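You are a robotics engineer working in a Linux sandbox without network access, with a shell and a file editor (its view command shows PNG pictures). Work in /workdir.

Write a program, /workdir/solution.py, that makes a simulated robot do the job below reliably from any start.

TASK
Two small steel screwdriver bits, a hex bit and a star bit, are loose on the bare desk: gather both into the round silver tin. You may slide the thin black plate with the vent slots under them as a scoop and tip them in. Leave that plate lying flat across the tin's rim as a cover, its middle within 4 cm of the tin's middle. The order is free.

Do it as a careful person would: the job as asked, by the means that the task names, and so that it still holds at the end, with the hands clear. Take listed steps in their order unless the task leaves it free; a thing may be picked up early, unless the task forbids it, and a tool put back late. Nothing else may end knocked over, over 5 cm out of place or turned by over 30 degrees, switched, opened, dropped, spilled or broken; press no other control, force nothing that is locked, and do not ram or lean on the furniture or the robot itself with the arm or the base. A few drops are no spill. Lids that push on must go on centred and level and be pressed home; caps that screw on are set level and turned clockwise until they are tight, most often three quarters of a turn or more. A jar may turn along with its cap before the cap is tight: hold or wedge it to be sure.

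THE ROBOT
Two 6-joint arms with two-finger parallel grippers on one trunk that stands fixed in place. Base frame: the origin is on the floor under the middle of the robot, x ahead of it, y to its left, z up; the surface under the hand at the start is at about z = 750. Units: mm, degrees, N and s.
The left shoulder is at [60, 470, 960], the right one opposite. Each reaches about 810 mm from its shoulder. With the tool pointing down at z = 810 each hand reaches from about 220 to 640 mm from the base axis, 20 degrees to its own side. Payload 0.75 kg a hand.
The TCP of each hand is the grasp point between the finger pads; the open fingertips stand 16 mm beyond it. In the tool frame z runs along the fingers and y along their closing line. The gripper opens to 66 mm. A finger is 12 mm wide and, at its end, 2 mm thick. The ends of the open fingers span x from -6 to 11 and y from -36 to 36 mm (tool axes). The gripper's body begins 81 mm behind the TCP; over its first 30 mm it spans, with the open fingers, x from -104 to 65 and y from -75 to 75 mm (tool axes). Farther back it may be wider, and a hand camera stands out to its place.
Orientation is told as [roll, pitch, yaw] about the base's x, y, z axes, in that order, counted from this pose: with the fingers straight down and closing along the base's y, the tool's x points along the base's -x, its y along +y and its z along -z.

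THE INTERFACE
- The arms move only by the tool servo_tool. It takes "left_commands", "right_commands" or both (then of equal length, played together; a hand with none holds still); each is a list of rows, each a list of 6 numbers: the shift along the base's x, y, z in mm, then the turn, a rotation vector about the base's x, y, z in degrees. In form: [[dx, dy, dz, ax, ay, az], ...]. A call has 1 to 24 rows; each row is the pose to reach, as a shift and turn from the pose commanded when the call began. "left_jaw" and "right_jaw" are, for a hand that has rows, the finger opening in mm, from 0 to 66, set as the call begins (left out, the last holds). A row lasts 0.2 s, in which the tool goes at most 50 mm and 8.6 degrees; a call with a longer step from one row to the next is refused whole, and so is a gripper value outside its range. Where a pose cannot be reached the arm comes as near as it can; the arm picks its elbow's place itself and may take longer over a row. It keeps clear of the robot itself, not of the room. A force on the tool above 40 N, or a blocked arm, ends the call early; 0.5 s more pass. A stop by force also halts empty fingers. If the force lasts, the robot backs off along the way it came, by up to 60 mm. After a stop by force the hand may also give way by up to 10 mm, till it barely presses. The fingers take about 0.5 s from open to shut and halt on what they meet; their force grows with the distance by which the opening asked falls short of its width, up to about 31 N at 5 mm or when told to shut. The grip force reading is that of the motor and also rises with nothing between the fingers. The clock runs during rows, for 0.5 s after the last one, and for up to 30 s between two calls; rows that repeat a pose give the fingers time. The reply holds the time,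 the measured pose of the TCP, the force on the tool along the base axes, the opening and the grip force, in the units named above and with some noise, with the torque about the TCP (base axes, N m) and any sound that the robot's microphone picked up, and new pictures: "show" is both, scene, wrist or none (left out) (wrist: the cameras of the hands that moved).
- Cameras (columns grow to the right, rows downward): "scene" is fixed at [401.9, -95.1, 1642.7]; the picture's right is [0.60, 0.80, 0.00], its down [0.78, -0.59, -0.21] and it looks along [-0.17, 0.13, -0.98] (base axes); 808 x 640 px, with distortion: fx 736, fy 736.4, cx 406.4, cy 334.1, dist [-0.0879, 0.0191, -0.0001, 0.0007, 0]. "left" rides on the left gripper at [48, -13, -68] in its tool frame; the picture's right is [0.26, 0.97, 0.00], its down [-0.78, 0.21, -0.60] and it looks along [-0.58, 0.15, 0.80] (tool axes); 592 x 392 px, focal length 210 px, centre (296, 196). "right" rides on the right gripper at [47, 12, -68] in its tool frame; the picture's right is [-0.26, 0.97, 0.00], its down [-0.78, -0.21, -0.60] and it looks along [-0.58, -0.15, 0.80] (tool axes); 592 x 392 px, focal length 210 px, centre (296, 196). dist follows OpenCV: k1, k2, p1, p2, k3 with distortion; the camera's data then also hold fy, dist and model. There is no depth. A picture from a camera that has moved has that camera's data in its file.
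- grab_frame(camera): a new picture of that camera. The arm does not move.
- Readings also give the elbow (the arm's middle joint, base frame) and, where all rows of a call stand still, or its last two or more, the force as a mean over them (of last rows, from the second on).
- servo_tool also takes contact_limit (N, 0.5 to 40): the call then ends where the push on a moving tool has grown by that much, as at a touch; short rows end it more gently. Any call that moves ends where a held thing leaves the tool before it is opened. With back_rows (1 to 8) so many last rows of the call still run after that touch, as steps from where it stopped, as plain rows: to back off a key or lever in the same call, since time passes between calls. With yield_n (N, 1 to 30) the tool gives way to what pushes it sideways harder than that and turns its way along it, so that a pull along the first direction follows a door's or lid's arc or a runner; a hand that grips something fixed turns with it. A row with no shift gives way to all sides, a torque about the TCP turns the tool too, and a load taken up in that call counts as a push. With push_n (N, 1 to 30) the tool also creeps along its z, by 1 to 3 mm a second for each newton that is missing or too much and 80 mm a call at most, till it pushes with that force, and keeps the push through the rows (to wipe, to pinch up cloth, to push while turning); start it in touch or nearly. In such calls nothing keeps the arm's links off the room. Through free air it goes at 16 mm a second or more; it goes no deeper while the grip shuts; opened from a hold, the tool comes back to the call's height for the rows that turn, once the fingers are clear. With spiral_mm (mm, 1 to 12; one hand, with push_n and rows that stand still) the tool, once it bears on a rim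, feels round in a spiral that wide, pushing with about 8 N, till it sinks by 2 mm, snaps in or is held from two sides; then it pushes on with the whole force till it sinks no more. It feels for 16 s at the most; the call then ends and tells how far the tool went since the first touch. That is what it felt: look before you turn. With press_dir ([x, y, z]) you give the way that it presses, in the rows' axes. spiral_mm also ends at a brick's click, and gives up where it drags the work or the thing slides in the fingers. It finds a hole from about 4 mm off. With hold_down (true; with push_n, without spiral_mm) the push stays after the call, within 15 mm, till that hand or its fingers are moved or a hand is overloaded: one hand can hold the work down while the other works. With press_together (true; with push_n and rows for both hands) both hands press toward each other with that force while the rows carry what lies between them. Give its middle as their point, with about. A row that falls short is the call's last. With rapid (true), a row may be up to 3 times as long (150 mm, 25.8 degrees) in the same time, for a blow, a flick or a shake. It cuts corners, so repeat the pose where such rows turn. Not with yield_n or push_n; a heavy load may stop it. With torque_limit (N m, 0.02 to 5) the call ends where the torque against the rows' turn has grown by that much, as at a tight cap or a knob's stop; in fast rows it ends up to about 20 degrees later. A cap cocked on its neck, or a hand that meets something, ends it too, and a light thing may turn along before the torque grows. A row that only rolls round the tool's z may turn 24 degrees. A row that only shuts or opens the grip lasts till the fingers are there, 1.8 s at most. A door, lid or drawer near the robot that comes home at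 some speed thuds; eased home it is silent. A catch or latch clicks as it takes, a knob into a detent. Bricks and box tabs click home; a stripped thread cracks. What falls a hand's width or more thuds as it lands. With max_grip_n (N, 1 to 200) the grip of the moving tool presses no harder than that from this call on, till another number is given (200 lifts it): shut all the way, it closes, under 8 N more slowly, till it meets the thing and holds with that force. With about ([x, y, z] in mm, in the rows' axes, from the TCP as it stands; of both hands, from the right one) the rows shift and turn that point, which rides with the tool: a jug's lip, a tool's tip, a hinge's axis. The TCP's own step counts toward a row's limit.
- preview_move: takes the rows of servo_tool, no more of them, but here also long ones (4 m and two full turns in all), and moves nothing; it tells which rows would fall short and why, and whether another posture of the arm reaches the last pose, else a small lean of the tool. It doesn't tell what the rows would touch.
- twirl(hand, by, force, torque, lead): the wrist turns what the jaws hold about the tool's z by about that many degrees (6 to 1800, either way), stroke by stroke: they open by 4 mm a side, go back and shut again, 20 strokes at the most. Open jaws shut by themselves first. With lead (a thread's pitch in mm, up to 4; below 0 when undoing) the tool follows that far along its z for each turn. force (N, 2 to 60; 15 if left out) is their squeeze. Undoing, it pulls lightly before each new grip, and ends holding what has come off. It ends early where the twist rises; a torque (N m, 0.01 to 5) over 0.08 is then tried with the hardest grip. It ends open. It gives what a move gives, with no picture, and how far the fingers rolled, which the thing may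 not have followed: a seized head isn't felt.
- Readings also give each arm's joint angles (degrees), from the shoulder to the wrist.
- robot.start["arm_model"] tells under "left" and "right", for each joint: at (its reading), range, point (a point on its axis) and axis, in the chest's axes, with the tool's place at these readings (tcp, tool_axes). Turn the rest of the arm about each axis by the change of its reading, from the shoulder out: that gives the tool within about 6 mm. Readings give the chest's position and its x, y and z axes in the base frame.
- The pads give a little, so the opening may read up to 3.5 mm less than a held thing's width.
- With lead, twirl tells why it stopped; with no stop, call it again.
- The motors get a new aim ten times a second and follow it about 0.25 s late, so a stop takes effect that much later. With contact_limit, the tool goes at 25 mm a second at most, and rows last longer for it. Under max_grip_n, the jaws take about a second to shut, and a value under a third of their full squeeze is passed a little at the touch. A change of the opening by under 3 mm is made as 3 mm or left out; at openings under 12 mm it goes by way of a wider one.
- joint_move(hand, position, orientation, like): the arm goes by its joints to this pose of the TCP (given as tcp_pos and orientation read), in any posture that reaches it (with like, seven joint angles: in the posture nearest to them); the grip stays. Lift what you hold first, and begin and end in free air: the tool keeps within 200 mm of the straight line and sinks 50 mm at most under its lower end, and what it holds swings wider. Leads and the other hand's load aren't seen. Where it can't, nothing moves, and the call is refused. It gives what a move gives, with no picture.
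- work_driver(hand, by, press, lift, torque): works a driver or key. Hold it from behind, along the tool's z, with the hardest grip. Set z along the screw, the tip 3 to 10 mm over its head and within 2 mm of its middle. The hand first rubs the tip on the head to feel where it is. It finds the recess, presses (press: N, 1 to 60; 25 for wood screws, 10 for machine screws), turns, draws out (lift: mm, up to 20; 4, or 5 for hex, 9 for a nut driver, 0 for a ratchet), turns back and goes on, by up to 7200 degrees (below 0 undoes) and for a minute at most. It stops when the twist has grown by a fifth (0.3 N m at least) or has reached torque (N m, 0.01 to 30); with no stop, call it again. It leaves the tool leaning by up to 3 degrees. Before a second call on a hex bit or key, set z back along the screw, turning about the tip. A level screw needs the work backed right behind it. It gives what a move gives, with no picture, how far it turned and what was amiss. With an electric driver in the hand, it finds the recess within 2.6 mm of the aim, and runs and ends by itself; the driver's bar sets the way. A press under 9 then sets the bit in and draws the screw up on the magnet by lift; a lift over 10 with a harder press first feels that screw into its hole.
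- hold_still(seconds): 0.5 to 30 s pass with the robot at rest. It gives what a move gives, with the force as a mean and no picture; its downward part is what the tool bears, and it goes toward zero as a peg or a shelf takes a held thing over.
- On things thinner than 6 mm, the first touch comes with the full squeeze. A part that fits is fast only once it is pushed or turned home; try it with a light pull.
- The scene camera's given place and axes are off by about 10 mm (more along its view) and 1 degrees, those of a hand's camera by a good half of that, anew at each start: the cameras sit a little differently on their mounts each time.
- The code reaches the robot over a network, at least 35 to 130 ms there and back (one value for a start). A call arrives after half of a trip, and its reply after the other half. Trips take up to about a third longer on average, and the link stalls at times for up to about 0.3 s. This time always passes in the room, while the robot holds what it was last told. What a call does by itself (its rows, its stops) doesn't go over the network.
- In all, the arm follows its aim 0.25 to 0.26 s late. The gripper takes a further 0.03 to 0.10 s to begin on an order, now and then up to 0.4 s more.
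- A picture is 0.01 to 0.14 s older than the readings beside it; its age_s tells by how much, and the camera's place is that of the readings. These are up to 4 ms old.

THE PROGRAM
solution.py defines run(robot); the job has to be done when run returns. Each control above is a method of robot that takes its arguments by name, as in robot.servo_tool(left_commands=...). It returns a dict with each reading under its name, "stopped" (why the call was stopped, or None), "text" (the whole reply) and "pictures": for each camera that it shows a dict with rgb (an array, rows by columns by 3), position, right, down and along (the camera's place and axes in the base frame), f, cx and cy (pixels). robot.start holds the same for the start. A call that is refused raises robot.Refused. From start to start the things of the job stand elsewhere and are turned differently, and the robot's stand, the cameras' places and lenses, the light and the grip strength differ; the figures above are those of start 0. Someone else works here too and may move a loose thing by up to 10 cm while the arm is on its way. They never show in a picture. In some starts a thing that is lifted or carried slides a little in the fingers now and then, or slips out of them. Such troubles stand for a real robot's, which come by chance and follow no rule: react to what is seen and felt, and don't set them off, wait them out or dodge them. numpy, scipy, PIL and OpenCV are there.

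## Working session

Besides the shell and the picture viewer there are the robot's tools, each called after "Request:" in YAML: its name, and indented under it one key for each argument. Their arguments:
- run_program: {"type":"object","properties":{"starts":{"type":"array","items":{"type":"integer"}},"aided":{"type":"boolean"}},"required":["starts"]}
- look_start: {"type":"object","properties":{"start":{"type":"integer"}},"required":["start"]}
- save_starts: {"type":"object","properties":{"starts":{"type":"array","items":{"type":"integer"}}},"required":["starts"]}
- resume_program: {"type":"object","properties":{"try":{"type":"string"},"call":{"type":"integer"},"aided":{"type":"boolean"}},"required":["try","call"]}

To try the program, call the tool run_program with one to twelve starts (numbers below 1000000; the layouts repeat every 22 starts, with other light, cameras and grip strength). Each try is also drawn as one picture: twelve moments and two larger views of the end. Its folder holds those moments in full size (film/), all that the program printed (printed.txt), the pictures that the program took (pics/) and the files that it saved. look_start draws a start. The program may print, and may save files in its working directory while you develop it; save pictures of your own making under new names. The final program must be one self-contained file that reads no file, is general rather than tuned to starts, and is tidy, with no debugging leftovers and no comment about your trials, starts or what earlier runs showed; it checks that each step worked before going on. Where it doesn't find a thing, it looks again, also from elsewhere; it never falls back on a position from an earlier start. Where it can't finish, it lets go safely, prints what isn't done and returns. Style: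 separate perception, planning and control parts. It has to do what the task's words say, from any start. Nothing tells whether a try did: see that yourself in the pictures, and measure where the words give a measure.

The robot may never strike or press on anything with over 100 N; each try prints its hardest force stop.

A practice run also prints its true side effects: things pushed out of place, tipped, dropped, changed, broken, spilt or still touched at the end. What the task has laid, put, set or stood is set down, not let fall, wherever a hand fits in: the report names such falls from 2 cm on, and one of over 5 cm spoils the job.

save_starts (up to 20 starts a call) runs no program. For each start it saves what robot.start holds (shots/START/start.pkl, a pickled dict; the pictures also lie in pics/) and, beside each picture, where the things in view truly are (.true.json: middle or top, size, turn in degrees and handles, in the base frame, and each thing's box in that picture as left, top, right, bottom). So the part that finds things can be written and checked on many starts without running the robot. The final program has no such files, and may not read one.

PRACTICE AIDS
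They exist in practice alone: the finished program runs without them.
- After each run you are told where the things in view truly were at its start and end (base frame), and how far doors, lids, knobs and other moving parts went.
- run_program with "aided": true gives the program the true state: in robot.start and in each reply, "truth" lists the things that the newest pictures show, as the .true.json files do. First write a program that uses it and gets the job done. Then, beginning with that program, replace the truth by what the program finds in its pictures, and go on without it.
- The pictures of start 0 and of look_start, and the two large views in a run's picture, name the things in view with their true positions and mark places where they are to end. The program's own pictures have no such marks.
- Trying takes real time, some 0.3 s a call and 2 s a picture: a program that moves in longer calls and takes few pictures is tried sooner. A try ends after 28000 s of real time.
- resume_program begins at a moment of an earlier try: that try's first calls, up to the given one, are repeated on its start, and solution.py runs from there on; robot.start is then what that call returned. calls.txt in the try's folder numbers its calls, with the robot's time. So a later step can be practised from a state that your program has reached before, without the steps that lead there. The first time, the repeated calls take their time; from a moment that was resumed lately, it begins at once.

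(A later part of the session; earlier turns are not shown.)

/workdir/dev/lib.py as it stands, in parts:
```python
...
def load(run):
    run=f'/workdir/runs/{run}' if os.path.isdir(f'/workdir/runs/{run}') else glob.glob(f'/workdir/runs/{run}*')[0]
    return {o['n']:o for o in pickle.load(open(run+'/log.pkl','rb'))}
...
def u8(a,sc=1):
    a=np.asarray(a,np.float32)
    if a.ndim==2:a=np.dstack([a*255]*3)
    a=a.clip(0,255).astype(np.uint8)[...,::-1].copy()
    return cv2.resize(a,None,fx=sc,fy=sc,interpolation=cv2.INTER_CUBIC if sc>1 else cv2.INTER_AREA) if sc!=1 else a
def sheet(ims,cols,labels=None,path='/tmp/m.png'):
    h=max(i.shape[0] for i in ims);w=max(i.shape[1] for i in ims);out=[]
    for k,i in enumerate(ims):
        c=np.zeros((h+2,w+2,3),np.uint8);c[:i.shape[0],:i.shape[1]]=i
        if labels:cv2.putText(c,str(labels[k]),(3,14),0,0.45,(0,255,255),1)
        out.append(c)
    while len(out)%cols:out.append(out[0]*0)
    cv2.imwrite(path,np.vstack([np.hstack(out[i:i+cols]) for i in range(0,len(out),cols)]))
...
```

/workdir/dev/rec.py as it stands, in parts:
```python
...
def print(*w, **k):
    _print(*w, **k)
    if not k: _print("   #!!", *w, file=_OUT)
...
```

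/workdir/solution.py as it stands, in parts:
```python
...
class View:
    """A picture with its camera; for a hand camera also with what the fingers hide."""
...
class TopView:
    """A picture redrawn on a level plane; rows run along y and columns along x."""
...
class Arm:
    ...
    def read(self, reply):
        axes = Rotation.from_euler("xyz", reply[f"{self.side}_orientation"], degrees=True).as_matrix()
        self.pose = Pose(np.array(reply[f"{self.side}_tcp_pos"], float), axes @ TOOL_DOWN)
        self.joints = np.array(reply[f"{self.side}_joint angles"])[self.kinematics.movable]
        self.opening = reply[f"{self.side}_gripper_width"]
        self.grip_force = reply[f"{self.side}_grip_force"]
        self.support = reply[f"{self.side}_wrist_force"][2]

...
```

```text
truly, at the end (base frame, mm): screw tin middle [384.0, -70.0, 764.0], turned -107.0 degrees; star bit middle [415.0, -49.0, 754.0], turned -149.0 degrees; memory cover middle [385.0, -71.0, 778.0], turned -76.0 degrees; plain netbook left touchpad button middle [285.0, 378.0, 775.0], slid to -0.0 (shut 0.0, open 1.0); plain netbook right touchpad button middle [304.0, 343.0, 775.0], slid to -0.0 (shut 0.0, open 1.0); plain netbook top cover middle [365.0, 399.0, 765.0], turned -61.0 degrees; plain netbook middle [370.0, 402.0, 761.0], turned -61.0 degrees; plain netbook lid middle [498.0, 472.0, 843.0], turned to 134.3 degrees (shut 0.0, open 115.0); toothbrush middle [442.0, -333.0, 756.0], turned 21.0 degrees; plain netbook power button middle [478.0, 339.0, 776.0], slid to -0.0 (shut 0.0, open 1.0); dusting brush middle [418.0, -281.0, 756.0], turned 23.0 degrees; spare netbook keyboard middle [385.0, -580.0, 752.0], turned -86.0 degrees; stickered netbook left touchpad button middle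 [452.0, 171.0, 775.0], slid to -0.0 (shut 0.0, open 1.0); long flat screwdriver middle [484.0, -366.0, 763.0], turned 30.0 degrees; stickered netbook right touchpad button middle [459.0, 131.0, 775.0], slid to -0.0 (shut 0.0, open 1.0)
truly, parts that move: stickered netbook right touchpad button slides from 0 (shut) to 1 (open) mm: -0 at the start, -0 to -0 on the way, -0 at the end; stickered netbook left touchpad button slides from 0 (shut) to 1 (open) mm: -0 at the start, -0 to -0 on the way, -0 at the end; stickered netbook lid turns from 0 (shut) to 115 (open) degrees: -0 at the start, -0 to -0 on the way, -0 at the end; plain netbook right touchpad button slides from 0 (shut) to 1 (open) mm: -0 at the start, -0 to -0 on the way, -0 at the end; plain netbook left touchpad button slides from 0 (shut) to 1 (open) mm: -0 at the start, -0 to -0 on the way, -0 at the end; plain netbook lid turns from 0 (shut) to 115 (open) degrees: 134.3 at the start, 134.3 to 134.3 on the way, 134.3 at the end; plain netbook power button slides from 0 (shut) to 1 (open) mm: -0 at the start, -0 to -0 on the way, -0 at the end

start 109: the program ran to its end; ended at 152 s after 100 calls; force stops 0; side effects: none; picture: runs/041_start109/film.png
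truly, at the start (base frame, mm): hex bit middle [446.0, -140.0, 752.0], turned -90.0 degrees; screw tin middle [400.0, -13.0, 764.0], turned -111.0 degrees; star bit middle [416.0, 50.0, 752.0], turned -90.0 degrees; memory cover middle [350.0, 130.0, 751.0], turned -90.0 degrees; stickered netbook right touchpad button middle [459.0, 181.0, 775.0], slid to -0.0 (shut 0.0, open 1.0); stickered netbook left touchpad button middle [452.0, 221.0, 775.0], slid to -0.0 (shut 0.0, open 1.0); stickered netbook lid middle [548.0, 218.0, 782.0], turned to -0.0 degrees (shut 0.0, open 115.0); stickered netbook top cover middle [543.0, 217.0, 765.0], turned -80.0 degrees; stickered netbook middle [555.0, 219.0, 762.0], turned -80.0 degrees; rubber pad middle [400.0, -43.0, 753.0], turned -26.0 degrees; dusting brush middle [418.0, -231.0, 756.0], turned 23.0 degrees; plain netbook right touchpad button middle [304.0, 393.0, 775.0], slid to -0.0 (shut 0.0, open 1.0); plain netbook power button middle [478.0, 389.0, 776.0], slid to -0.0 (shut 0.0, open 1.0); toothbrush middle [442.0, -283.0, 756.0], turned 21.0 degrees; plain netbook left touchpad button middle [285.0, 428.0, 775.0], slid to -0.0 (shut 0.0, open 1.0); plain netbook top cover middle [365.0, 449.0, 765.0], turned -61.0 degrees
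truly, at the end (base frame, mm): screw tin middle [400.0, -13.0, 764.0], turned -111.0 degrees; star bit middle [393.0, -2.0, 754.0], turned 91.0 degrees; memory cover middle [397.0, -16.0, 778.0], turned -72.0 degrees; plain netbook left touchpad button middle [285.0, 428.0, 775.0], slid to -0.0 (shut 0.0, open 1.0); plain netbook right touchpad button middle [304.0, 393.0, 775.0], slid to -0.0 (shut 0.0, open 1.0); plain netbook top cover middle [365.0, 449.0, 765.0], turned -61.0 degrees; plain netbook middle [370.0, 452.0, 761.0], turned -61.0 degrees; spare netbook keyboard middle [385.0, -530.0, 752.0], turned -86.0 degrees; plain netbook lid middle [498.0, 522.0, 843.0], turned to 134.3 degrees (shut 0.0, open 115.0); plain netbook power button middle [478.0, 389.0, 776.0], slid to -0.0 (shut 0.0, open 1.0); toothbrush middle [442.0, -283.0, 756.0], turned 21.0 degrees; stickered netbook left touchpad button middle [452.0, 221.0, 775.0], slid to -0.0 (shut 0.0, open 1.0); dusting brush middle [418.0, -231.0, 756.0], turned 23.0 degrees; stickered netbook right touchpad button middle [459.0, 181.0, 775.0], slid to -0.0 (shut 0.0, open 1.0); long flat screwdriver middle [484.0, -316.0, 763.0], turned 30.0 degrees; stickered netbook lid middle [548.0, 218.0, 782.0], turned to -0.0 degrees (shut 0.0, open 115.0)
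truly, parts that move: stickered netbook right touchpad button slides from 0 (shut) to 1 (open) mm: -0 at the start, -0 to -0 on the way, -0 at the end; stickered netbook left touchpad button slides from 0 (shut) to 1 (open) mm: -0 at the start, -0 to -0 on the way, -0 at the end; stickered netbook lid turns from 0 (shut) to 115 (open) degrees: -0 at the start, -0 to -0 on the way, -0 at the end; plain netbook right touchpad button slides from 0 (shut) to 1 (open) mm: -0 at the start, -0 to -0 on the way, -0 at the end; plain netbook power button slides from 0 (shut) to 1 (open) mm: -0 at the start, -0 to -0 on the way, -0 at the end; plain netbook left touchpad button slides from 0 (shut) to 1 (open) mm: -0 at the start, -0 to -0 on the way, -0 at the end; plain netbook lid turns from 0 (shut) to 115 (open) degrees: 134.3 at the start, 134.3 to 134.3 on the way, 134.3 at the end

start 110: the program ran to its end; ended at 196 s after 129 calls; force stops 0; side effects: none; picture: runs/041_start110/film.png
truly, at the start (base frame, mm): hex bit middle [446.0, -140.0, 752.0], turned -90.0 degrees; screw tin middle [394.0, -24.0, 764.0], turned 93.0 degrees; star bit middle [416.0, 50.0, 752.0], turned -90.0 degrees; memory cover middle [350.0, 130.0, 751.0], turned -90.0 degrees; stickered netbook right touchpad button middle [459.0, 181.0, 775.0], slid to -0.0 (shut 0.0, open 1.0); stickered netbook left touchpad button middle [452.0, 221.0, 775.0], slid to -0.0 (shut 0.0, open 1.0); rubber pad middle [381.0, 4.0, 753.0], turned 178.0 degrees; dusting brush middle [418.0, -231.0, 756.0], turned 23.0 degrees; stickered netbook lid middle [548.0, 218.0, 782.0], turned to -0.0 degrees (shut 0.0, open 115.0); stickered netbook top cover middle [543.0, 217.0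, 765.0], turned -80.0 degrees; stickered netbook middle [555.0, 219.0, 762.0], turned -80.0 degrees; toothbrush middle [442.0, -283.0, 756.0], turned 21.0 degrees; plain netbook right touchpad button middle [304.0, 393.0, 775.0], slid to -0.0 (shut 0.0, open 1.0); plain netbook power button middle [478.0, 389.0, 776.0], slid to -0.0 (shut 0.0, open 1.0); long flat screwdriver middle [484.0, -316.0, 763.0], turned 30.0 degrees; plain netbook left touchpad button middle [285.0, 428.0, 775.0], slid to -0.0 (shut 0.0, open 1.0)
truly, at the end (base frame, mm): screw tin middle [394.0, -25.0, 764.0], turned 93.0 degrees; memory cover middle [395.0, -25.0, 778.0], turned -94.0 degrees; plain netbook left touchpad button middle [285.0, 428.0, 775.0], slid to -0.0 (shut 0.0, open 1.0); plain netbook right touchpad button middle [304.0, 393.0, 775.0], slid to -0.0 (shut 0.0, open 1.0); plain netbook top cover middle [365.0, 449.0, 765.0], turned -61.0 degrees; plain netbook middle [370.0, 452.0, 761.0], turned -61.0 degrees; spare netbook keyboard middle [385.0, -530.0, 752.0], turned -86.0 degrees; plain netbook power button middle [478.0, 389.0, 776.0], slid to -0.0 (shut 0.0, open 1.0); plain netbook lid middle [498.0, 522.0, 843.0], turned to 134.3 degrees (shut 0.0, open 115.0); toothbrush middle [442.0, -283.0, 756.0], turned 21.0 degrees; stickered netbook left touchpad button middle [452.0, 221.0, 775.0], slid to -0.0 (shut 0.0, open 1.0); dusting brush middle [418.0, -231.0, 756.0], turned 23.0 degrees; stickered netbook right touchpad button middle [459.0, 181.0, 775.0], slid to -0.0 (shut 0.0, open 1.0); long flat screwdriver middle [484.0, -316.0, 763.0], turned 30.0 degrees; stickered netbook lid middle [548.0, 218.0, 782.0], turned to -0.0 degrees (shut 0.0, open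 115.0); stickered netbook top cover middle [543.0, 217.0, 765.0], turned -80.0 degrees
truly, parts that move: stickered netbook right touchpad button slides from 0 (shut) to 1 (open) mm: -0 at the start, -0 to -0 on the way, -0 at the end; stickered netbook left touchpad button slides from 0 (shut) to 1 (open) mm: -0 at the start, -0 to -0 on the way, -0 at the end; stickered netbook lid turns from 0 (shut) to 115 (open) degrees: -0 at the start, -0 to -0 on the way, -0 at the end; plain netbook right touchpad button slides from 0 (shut) to 1 (open) mm: -0 at the start, -0 to -0 on the way, -0 at the end; plain netbook power button slides from 0 (shut) to 1 (open) mm: -0 at the start, -0 to -0 on the way, -0 at the end; plain netbook left touchpad button slides from 0 (shut) to 1 (open) mm: -0 at the start, -0 to -0 on the way, -0 at the end; plain netbook lid turns from 0 (shut) to 115 (open) degrees: 134.3 at the start, 134.3 to 134.3 on the way, 134.3 at the end
Trying again: the plate is no longer where it was.

start 111: the program ran to its end; ended at 215 s after 149 calls; force stops 0; side effects: none; picture: runs/041_start111/film.png
truly, at the start (base frame, mm): hex bit middle [446.0, -140.0, 752.0], turned -90.0 degrees; screw tin middle [391.0, -50.0, 764.0], turned 46.0 degrees; star bit middle [416.0, 50.0, 752.0], turned -90.0 degrees; memory cover middle [350.0, 130.0, 751.0], turned -90.0 degrees; stickered netbook left touchpad button middle [452.0, 221.0, 775.0], slid to -0.0 (shut 0.0, open 1.0); rubber pad middle [403.0, -22.0, 753.0], turned 131.0 degrees; stickered netbook lid middle [548.0, 218.0, 782.0], turned to -0.0 degrees (shut 0.0, open 115.0); stickered netbook top cover middle [543.0, 217.0, 765.0], turned -80.0 degrees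; plain netbook right touchpad button middle [304.0, 393.0, 775.0], slid to -0.0 (shut 0.0, open 1.0); stickered netbook middle [555.0, 219.0, 762.0], turned -80.0 degrees; plain netbook left touchpad button middle [285.0, 428.0, 775.0], slid to -0.0 (shut 0.0, open 1.0); dusting brush middle [418.0, -231.0, 756.0], turned 23.0 degrees; plain netbook top cover middle [365.0, 449.0, 765.0], turned -61.0 degrees; plain netbook middle [370.0, 452.0, 761.0], turned -61.0 degrees; toothbrush middle [442.0, -283.0, 756.0], turned 21.0 degrees; long flat screwdriver middle [484.0, -316.0, 763.0], turned 30.0 degrees
truly, at the end (base frame, mm): screw tin middle [391.0, -48.0, 764.0], turned 46.0 degrees; memory cover middle [389.0, -45.0, 778.0], turned -79.0 degrees; plain netbook left touchpad button middle [285.0, 428.0, 775.0], slid to -0.0 (shut 0.0, open 1.0); plain netbook right touchpad button middle [304.0, 393.0, 775.0], slid to -0.0 (shut 0.0, open 1.0); plain netbook top cover middle [365.0, 449.0, 765.0], turned -61.0 degrees; plain netbook middle [370.0, 452.0, 761.0], turned -61.0 degrees; spare netbook keyboard middle [385.0, -530.0, 752.0], turned -86.0 degrees; toothbrush middle [442.0, -283.0, 756.0], turned 21.0 degrees; dusting brush middle [418.0, -231.0, 756.0], turned 23.0 degrees; long flat screwdriver middle [484.0, -316.0, 763.0], turned 30.0 degrees; stickered netbook lid middle [548.0, 218.0, 782.0], turned to -0.0 degrees (shut 0.0, open 115.0); stickered netbook top cover middle [543.0, 217.0, 765.0], turned -80.0 degrees; stickered netbook middle [555.0, 219.0, 762.0], turned -80.0 degrees
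truly, parts that move: stickered netbook left touchpad button slides from 0 (shut) to 1 (open) mm: -0 at the start, -0 to -0 on the way, -0 at the end; stickered netbook lid turns from 0 (shut) to 115 (open) degrees: -0 at the start, -0 to -0 on the way, -0 at the end; plain netbook right touchpad button slides from 0 (shut) to 1 (open) mm: -0 at the start, -0 to -0 on the way, -0 at the end; plain netbook left touchpad button slides from 0 (shut) to 1 (open) mm: -0 at the start, -0 to -0 on the way, -0 at the end; plain netbook lid turns from 0 (shut) to 115 (open) degrees: 134.3 at the start, 134.3 to 134.3 on the way, 134.3 at the end; power supply switch turns from -12 (shut) to 12 (open) degrees: -12 at the start, -12 to -12 on the way, -12 at the end; parts box lid turns from 0 (shut) to 105 (open) degrees: -0 at the start, -0 to -0 on the way, -0 at the end; stickered netbook right touchpad button slides from 0 (shut) to 1 (open) mm: -0 at the start, -0 to -0 on the way, -0 at the end
Trying again: the left arm was stopped: stopped in row 5 (left hand): the held thing left the tool; the commanded pose is now the measured one.

start 120: the program ran to its end; ended at 169 s after 117 calls; force stops 0; side effects: none; picture: runs/041_start120/film.png
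truly, at the start (base frame, mm): hex bit middle [446.0, -140.0, 752.0], turned -90.0 degrees; screw tin middle [385.0, -16.0, 764.0], turned 94.0 degrees; star bit middle [416.0, 50.0, 752.0], turned -90.0 degrees; memory cover middle [350.0, 130.0, 751.0], turned -90.0 degrees; dusting brush middle [418.0, -231.0, 756.0], turned 23.0 degrees; toothbrush middle [442.0, -283.0, 756.0], turned 21.0 degrees; long flat screwdriver middle [484.0, -316.0, 763.0], turned 30.0 degrees; rubber pad middle [372.0, 11.0, 753.0], turned 179.0 degrees; charging plug middle [636.0, -210.0, 756.0], turned 8.0 degrees; stickered netbook right touchpad button middle [459.0, 181.0, 775.0], slid to -0.0 (shut 0.0, open 1.0); plain netbook right touchpad button middle [304.0, 393.0, 775.0], slid to -0.0 (shut 0.0, open 1.0); stickered netbook lid middle [548.0, 218.0, 782.0], turned to -0.0 degrees (shut 0.0, open 115.0); stickered netbook top cover middle [543.0, 217.0, 765.0], turned -80.0 degrees; power supply switch middle [771.0, -147.0, 837.0], turned to -12.0 degrees (shut -12.0, open 12.0); spare netbook keyboard middle [385.0, -530.0, 752.0], turned -86.0 degrees; voltage dial middle [773.0, -222.0, 842.0], turned to 0.0 degrees (shut 0.0, open 240.0)
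truly, at the end (base frame, mm): screw tin middle [384.0, -17.0, 764.0], turned 95.0 degrees; memory cover middle [382.0, -20.0, 778.0], turned -78.0 degrees; plain netbook left touchpad button middle [285.0, 428.0, 775.0], slid to -0.0 (shut 0.0, open 1.0); plain netbook right touchpad button middle [304.0, 393.0, 775.0], slid to -0.0 (shut 0.0, open 1.0); plain netbook top cover middle [365.0, 449.0, 765.0], turned -61.0 degrees; plain netbook middle [370.0, 452.0, 761.0], turned -61.0 degrees; plain netbook lid middle [498.0, 522.0, 843.0], turned to 134.3 degrees (shut 0.0, open 115.0); plain netbook power button middle [478.0, 389.0, 776.0], slid to -0.0 (shut 0.0, open 1.0); spare netbook keyboard middle [385.0, -530.0, 752.0], turned -86.0 degrees; toothbrush middle [442.0, -283.0, 756.0], turned 21.0 degrees; dusting brush middle [418.0, -231.0, 756.0], turned 23.0 degrees; long flat screwdriver middle [484.0, -316.0, 763.0], turned 30.0 degrees; stickered netbook lid middle [548.0, 218.0, 782.0], turned to -0.0 degrees (shut 0.0, open 115.0); stickered netbook top cover middle [543.0, 217.0, 765.0], turned -80.0 degrees; stickered netbook middle [555.0, 219.0, 762.0], turned -80.0 degrees
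truly, parts that move: stickered netbook right touchpad button slides from 0 (shut) to 1 (open) mm: -0 at the start, -0 to -0 on the way, -0 at the end; plain netbook right touchpad button slides from 0 (shut) to 1 (open) mm: -0 at the start, -0 to -0 on the way, -0 at the end; stickered netbook lid turns from 0 (shut) to 115 (open) degrees: -0 at the start, -0 to -0 on the way, -0 at the end; power supply switch turns from -12 (shut) to 12 (open) degrees: -12 at the start, -12 to -12 on the way, -12 at the end; voltage dial turns from 0 (shut) to 240 (open) degrees: 0 at the start, 0 to 0 on the way, 0 at the end; plain netbook left touchpad button slides from 0 (shut) to 1 (open) mm: -0 at the start, -0 to -0 on the way, -0 at the end; plain netbook lid turns from 0 (shut) to 115 (open) degrees: 134.3 at the start, 134.3 to 134.3 on the way, 134.3 at the end; plain netbook power button slides from 0 (shut) to 1 (open) mm: -0 at the start, -0 to -0 on the way, -0 at the end

start 141: the program ran to its end; ended at 189 s after 126 calls; force stops 0; side effects: none; picture: runs/041_start141/film.png
truly, at the start (base frame, mm): hex bit middle [446.0, -90.0, 752.0], turned -90.0 degrees; screw tin middle [333.0, 81.0, 764.0], turned -91.0 degrees; star bit middle [416.0, 100.0, 752.0], turned -90.0 degrees; memory cover middle [350.0, 180.0, 751.0], turned -90.0 degrees; stickered netbook right touchpad button middle [459.0, 232.0, 775.0], slid to -0.0 (shut 0.0, open 1.0); stickered netbook left touchpad button middle [452.0, 271.0, 775.0], slid to -0.0 (shut 0.0, open 1.0); rubber pad middle [344.0, 53.0, 753.0], turned -6.0 degrees; dusting brush middle [418.0, -181.0, 756.0], turned 23.0 degrees; stickered netbook lid middle [548.0, 268.0, 782.0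], turned to -0.0 degrees (shut 0.0, open 115.0); stickered netbook top cover middle [543.0, 267.0, 765.0], turned -80.0 degrees; stickered netbook middle [555.0, 269.0, 762.0], turned -80.0 degrees; plain netbook right touchpad button middle [304.0, 443.0, 775.0], slid to -0.0 (shut 0.0, open 1.0); toothbrush middle [442.0, -233.0, 756.0], turned 21.0 degrees; plain netbook left touchpad button middle [285.0, 478.0, 775.0], slid to -0.0 (shut 0.0, open 1.0); plain netbook power button middle [478.0, 440.0, 776.0], slid to -0.0 (shut 0.0, open 1.0); plain netbook top cover middle [365.0, 499.0, 765.0], turned -61.0 degrees
truly, at the end (base frame, mm): hex bit middle [353.0, 70.0, 754.0], turned -29.0 degrees; screw tin middle [333.0, 80.0, 764.0], turned -91.0 degrees; memory cover middle [328.0, 82.0, 778.0], turned -94.0 degrees; plain netbook right touchpad button middle [304.0, 443.0, 775.0], slid to -0.0 (shut 0.0, open 1.0); plain netbook left touchpad button middle [285.0, 478.0, 775.0], slid to -0.0 (shut 0.0, open 1.0); plain netbook top cover middle [365.0, 499.0, 765.0], turned -61.0 degrees; plain netbook middle [370.0, 502.0, 761.0], turned -61.0 degrees; spare netbook keyboard middle [385.0, -480.0, 752.0], turned -86.0 degrees; plain netbook power button middle [478.0, 440.0, 776.0], slid to -0.0 (shut 0.0, open 1.0); plain netbook lid middle [498.0, 572.0, 843.0], turned to 134.3 degrees (shut 0.0, open 115.0); toothbrush middle [442.0, -233.0, 756.0], turned 21.0 degrees; dusting brush middle [418.0, -181.0, 756.0], turned 23.0 degrees; stickered netbook lid middle [548.0, 268.0, 782.0], turned to -0.0 degrees (shut 0.0, open 115.0); stickered netbook top cover middle [543.0, 267.0, 765.0], turned -80.0 degrees; stickered netbook middle [555.0, 269.0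, 762.0], turned -80.0 degrees; long flat screwdriver middle [484.0, -266.0, 763.0], turned 30.0 degrees
truly, parts that move: stickered netbook right touchpad button slides from 0 (shut) to 1 (open) mm: -0 at the start, -0 to -0 on the way, -0 at the end; stickered netbook left touchpad button slides from 0 (shut) to 1 (open) mm: -0 at the start, -0 to -0 on the way, -0 at the end; stickered netbook lid turns from 0 (shut) to 115 (open) degrees: -0 at the start, -0 to -0 on the way, -0 at the end; plain netbook right touchpad button slides from 0 (shut) to 1 (open) mm: -0 at the start, -0 to -0 on the way, -0 at the end; plain netbook left touchpad button slides from 0 (shut) to 1 (open) mm: -0 at the start, -0 to -0 on the way, -0 at the end; plain netbook power button slides from 0 (shut) to 1 (open) mm: -0 at the start, -0 to -0 on the way, -0 at the end; plain netbook lid turns from 0 (shut) to 115 (open) degrees: 134.3 at the start, 134.3 to 134.3 on the way, 134.3 at the end
Trying again: the plate is no longer where it was.
```

```bash
cd /workdir && cat > /tmp/v.py <<'E'
exec(open('/workdir/dev/lib.py').read())
from PIL import Image
def view(f):
    p=json.load(open(f[:-4]+'.json')); p['rgb']=np.array(Image.open(f).convert('RGB')); return View(p)
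tins={102:(392,-41),103:(433,-36),104:(445,-21),105:(420,15),106:(396,-42),107:(389,-24),108:(384,-70),109:(400,-13),110:(394,-24),111:(391,-50),120:(385,-16),141:(333,81)}
ims=[];lab=[];ends=[]
for s,t in tins.items():
    d=f'/workdir/runs/041_start{s}/'
    P=sorted(glob.glob(d+'pics/*.png'))[3:]
    sc=[i for i,p in enumerate(P) if 'scene' in p]
    f=P[sc[2]+1]
    ims.append(u8(TopView(view(f),753,0.5,np.array(t,float),62).rgb)); lab.append(f'{s} '+os.path.basename(f)[:-4])
    e=cv2.imread(sorted(glob.glob(d+'film/*'))[-1]) ; ends.append(e)
sheet(ims,6,lab,'/tmp/t.png')
print(sorted(os.listdir(d+'film')), ends[0].shape)
ends=[cv2.imread(f'/workdir/runs/041_start{s}/film.png')[400:600,990:1250] for s in tins]
sheet([cv2.resize(e,None,fx=1.4,fy=1.4,interpolation=cv2.INTER_CUBIC) for e in ends],4,list(tins))
E
python3 /tmp/v.py; md5sum solution.py runs/041_start141/solution.py
```

```text
['00_0s.png', '01_14s.png', '02_31s.png', '03_50s.png', '04_62s.png', '05_80s.png', '06_91s.png', '07_104s.png', '08_123s.png', '09_144s.png', '10_168s.png', '11_189s.png'] (400, 640, 3)
2f1deb8bf825e9d9911085fa996c9b92  solution.py
2f1deb8bf825e9d9911085fa996c9b92  runs/041_start141/solution.py
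```

View /tmp/t.png

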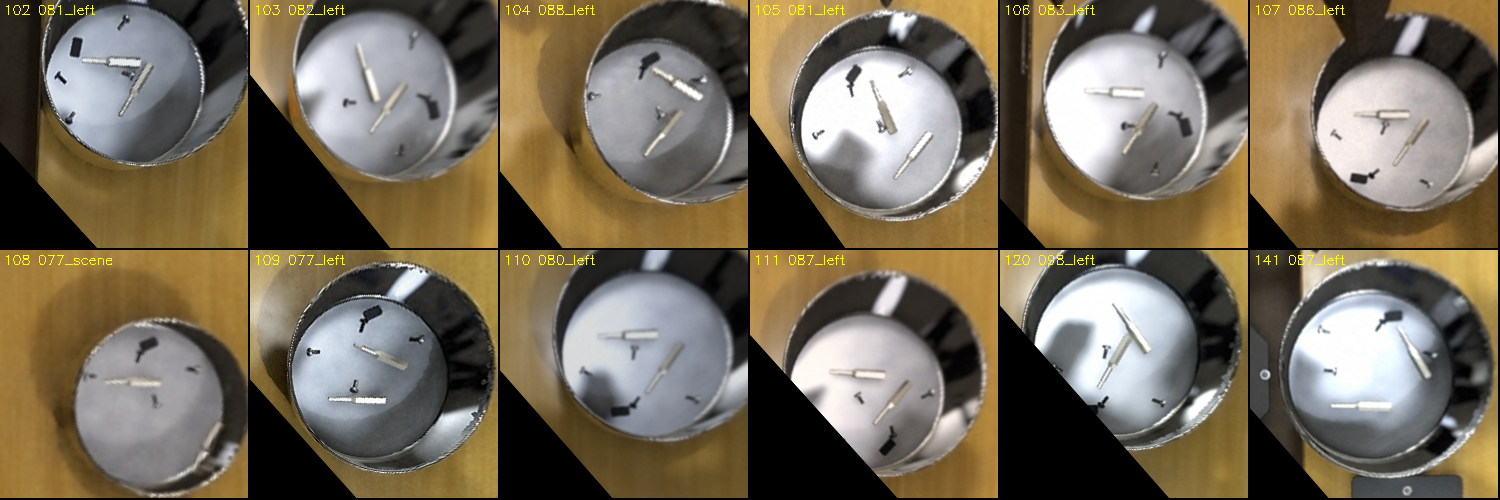

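View /tmp/m.png

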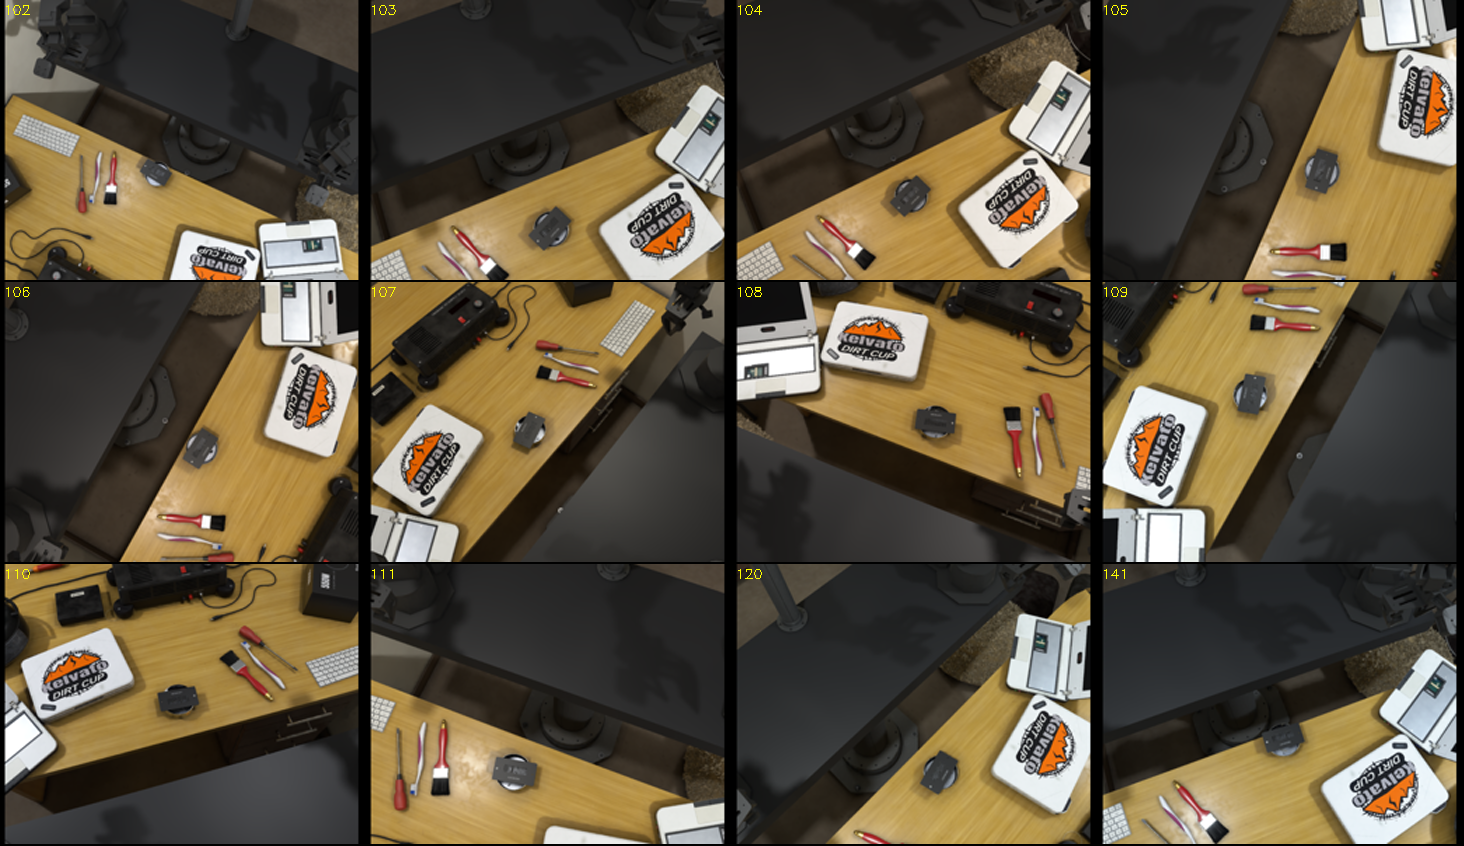

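```bash
cd /workdir && cat > /tmp/v.py <<'E'
exec(open('/workdir/dev/lib.py').read())
ims=[];lab=[]
for s in (110,111,141):
    P=sorted(glob.glob(f'/workdir/runs/041_start{s}/pics/*.png'))[3:]
    sc=[i for i,p in enumerate(P) if 'scene' in p]
    for i in (sc[2],sc[3]-3,sc[3]-2,sc[3]-1,sc[3]):
        im=cv2.imread(P[i])
        if 'scene' in P[i]: im=im[150:490,148:660]
        ims.append(cv2.resize(im,(296,196),interpolation=cv2.INTER_AREA)); lab.append(f'{s} '+os.path.basename(P[i])[:-4])
sheet(ims,5,lab)
E
python3 /tmp/v.py
```

```text
(no output)
```

View /tmp/m.png

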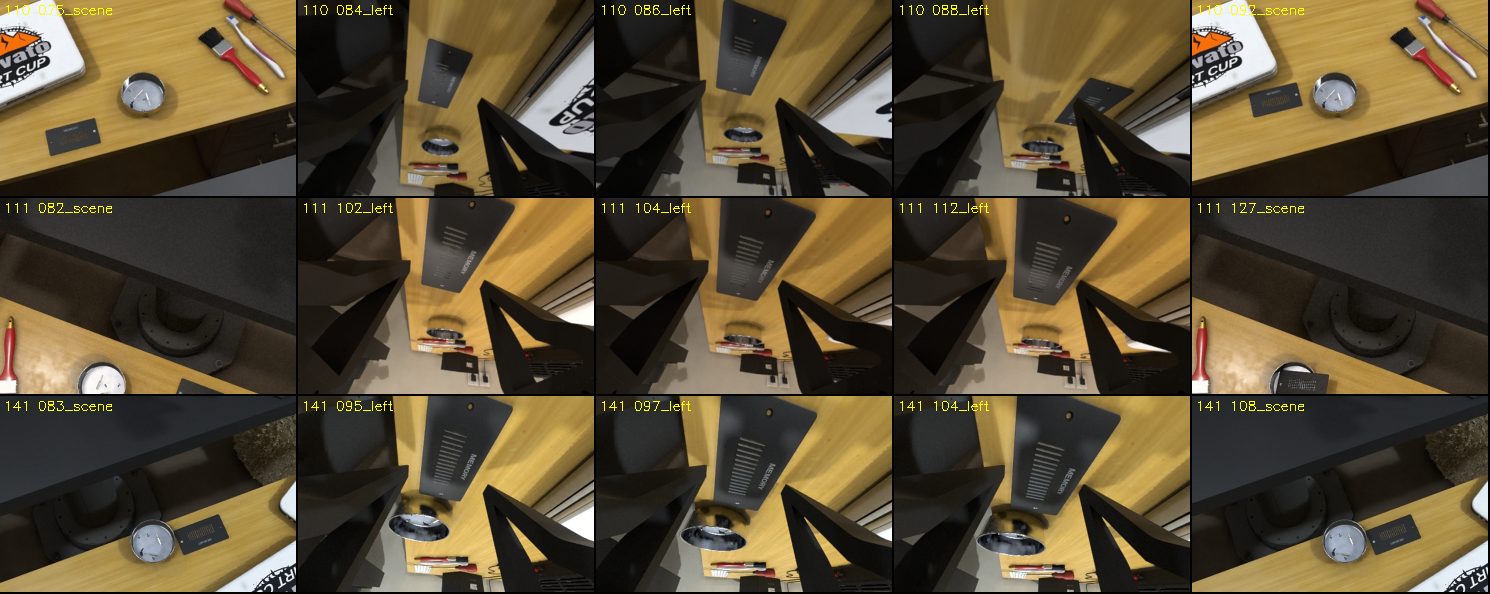

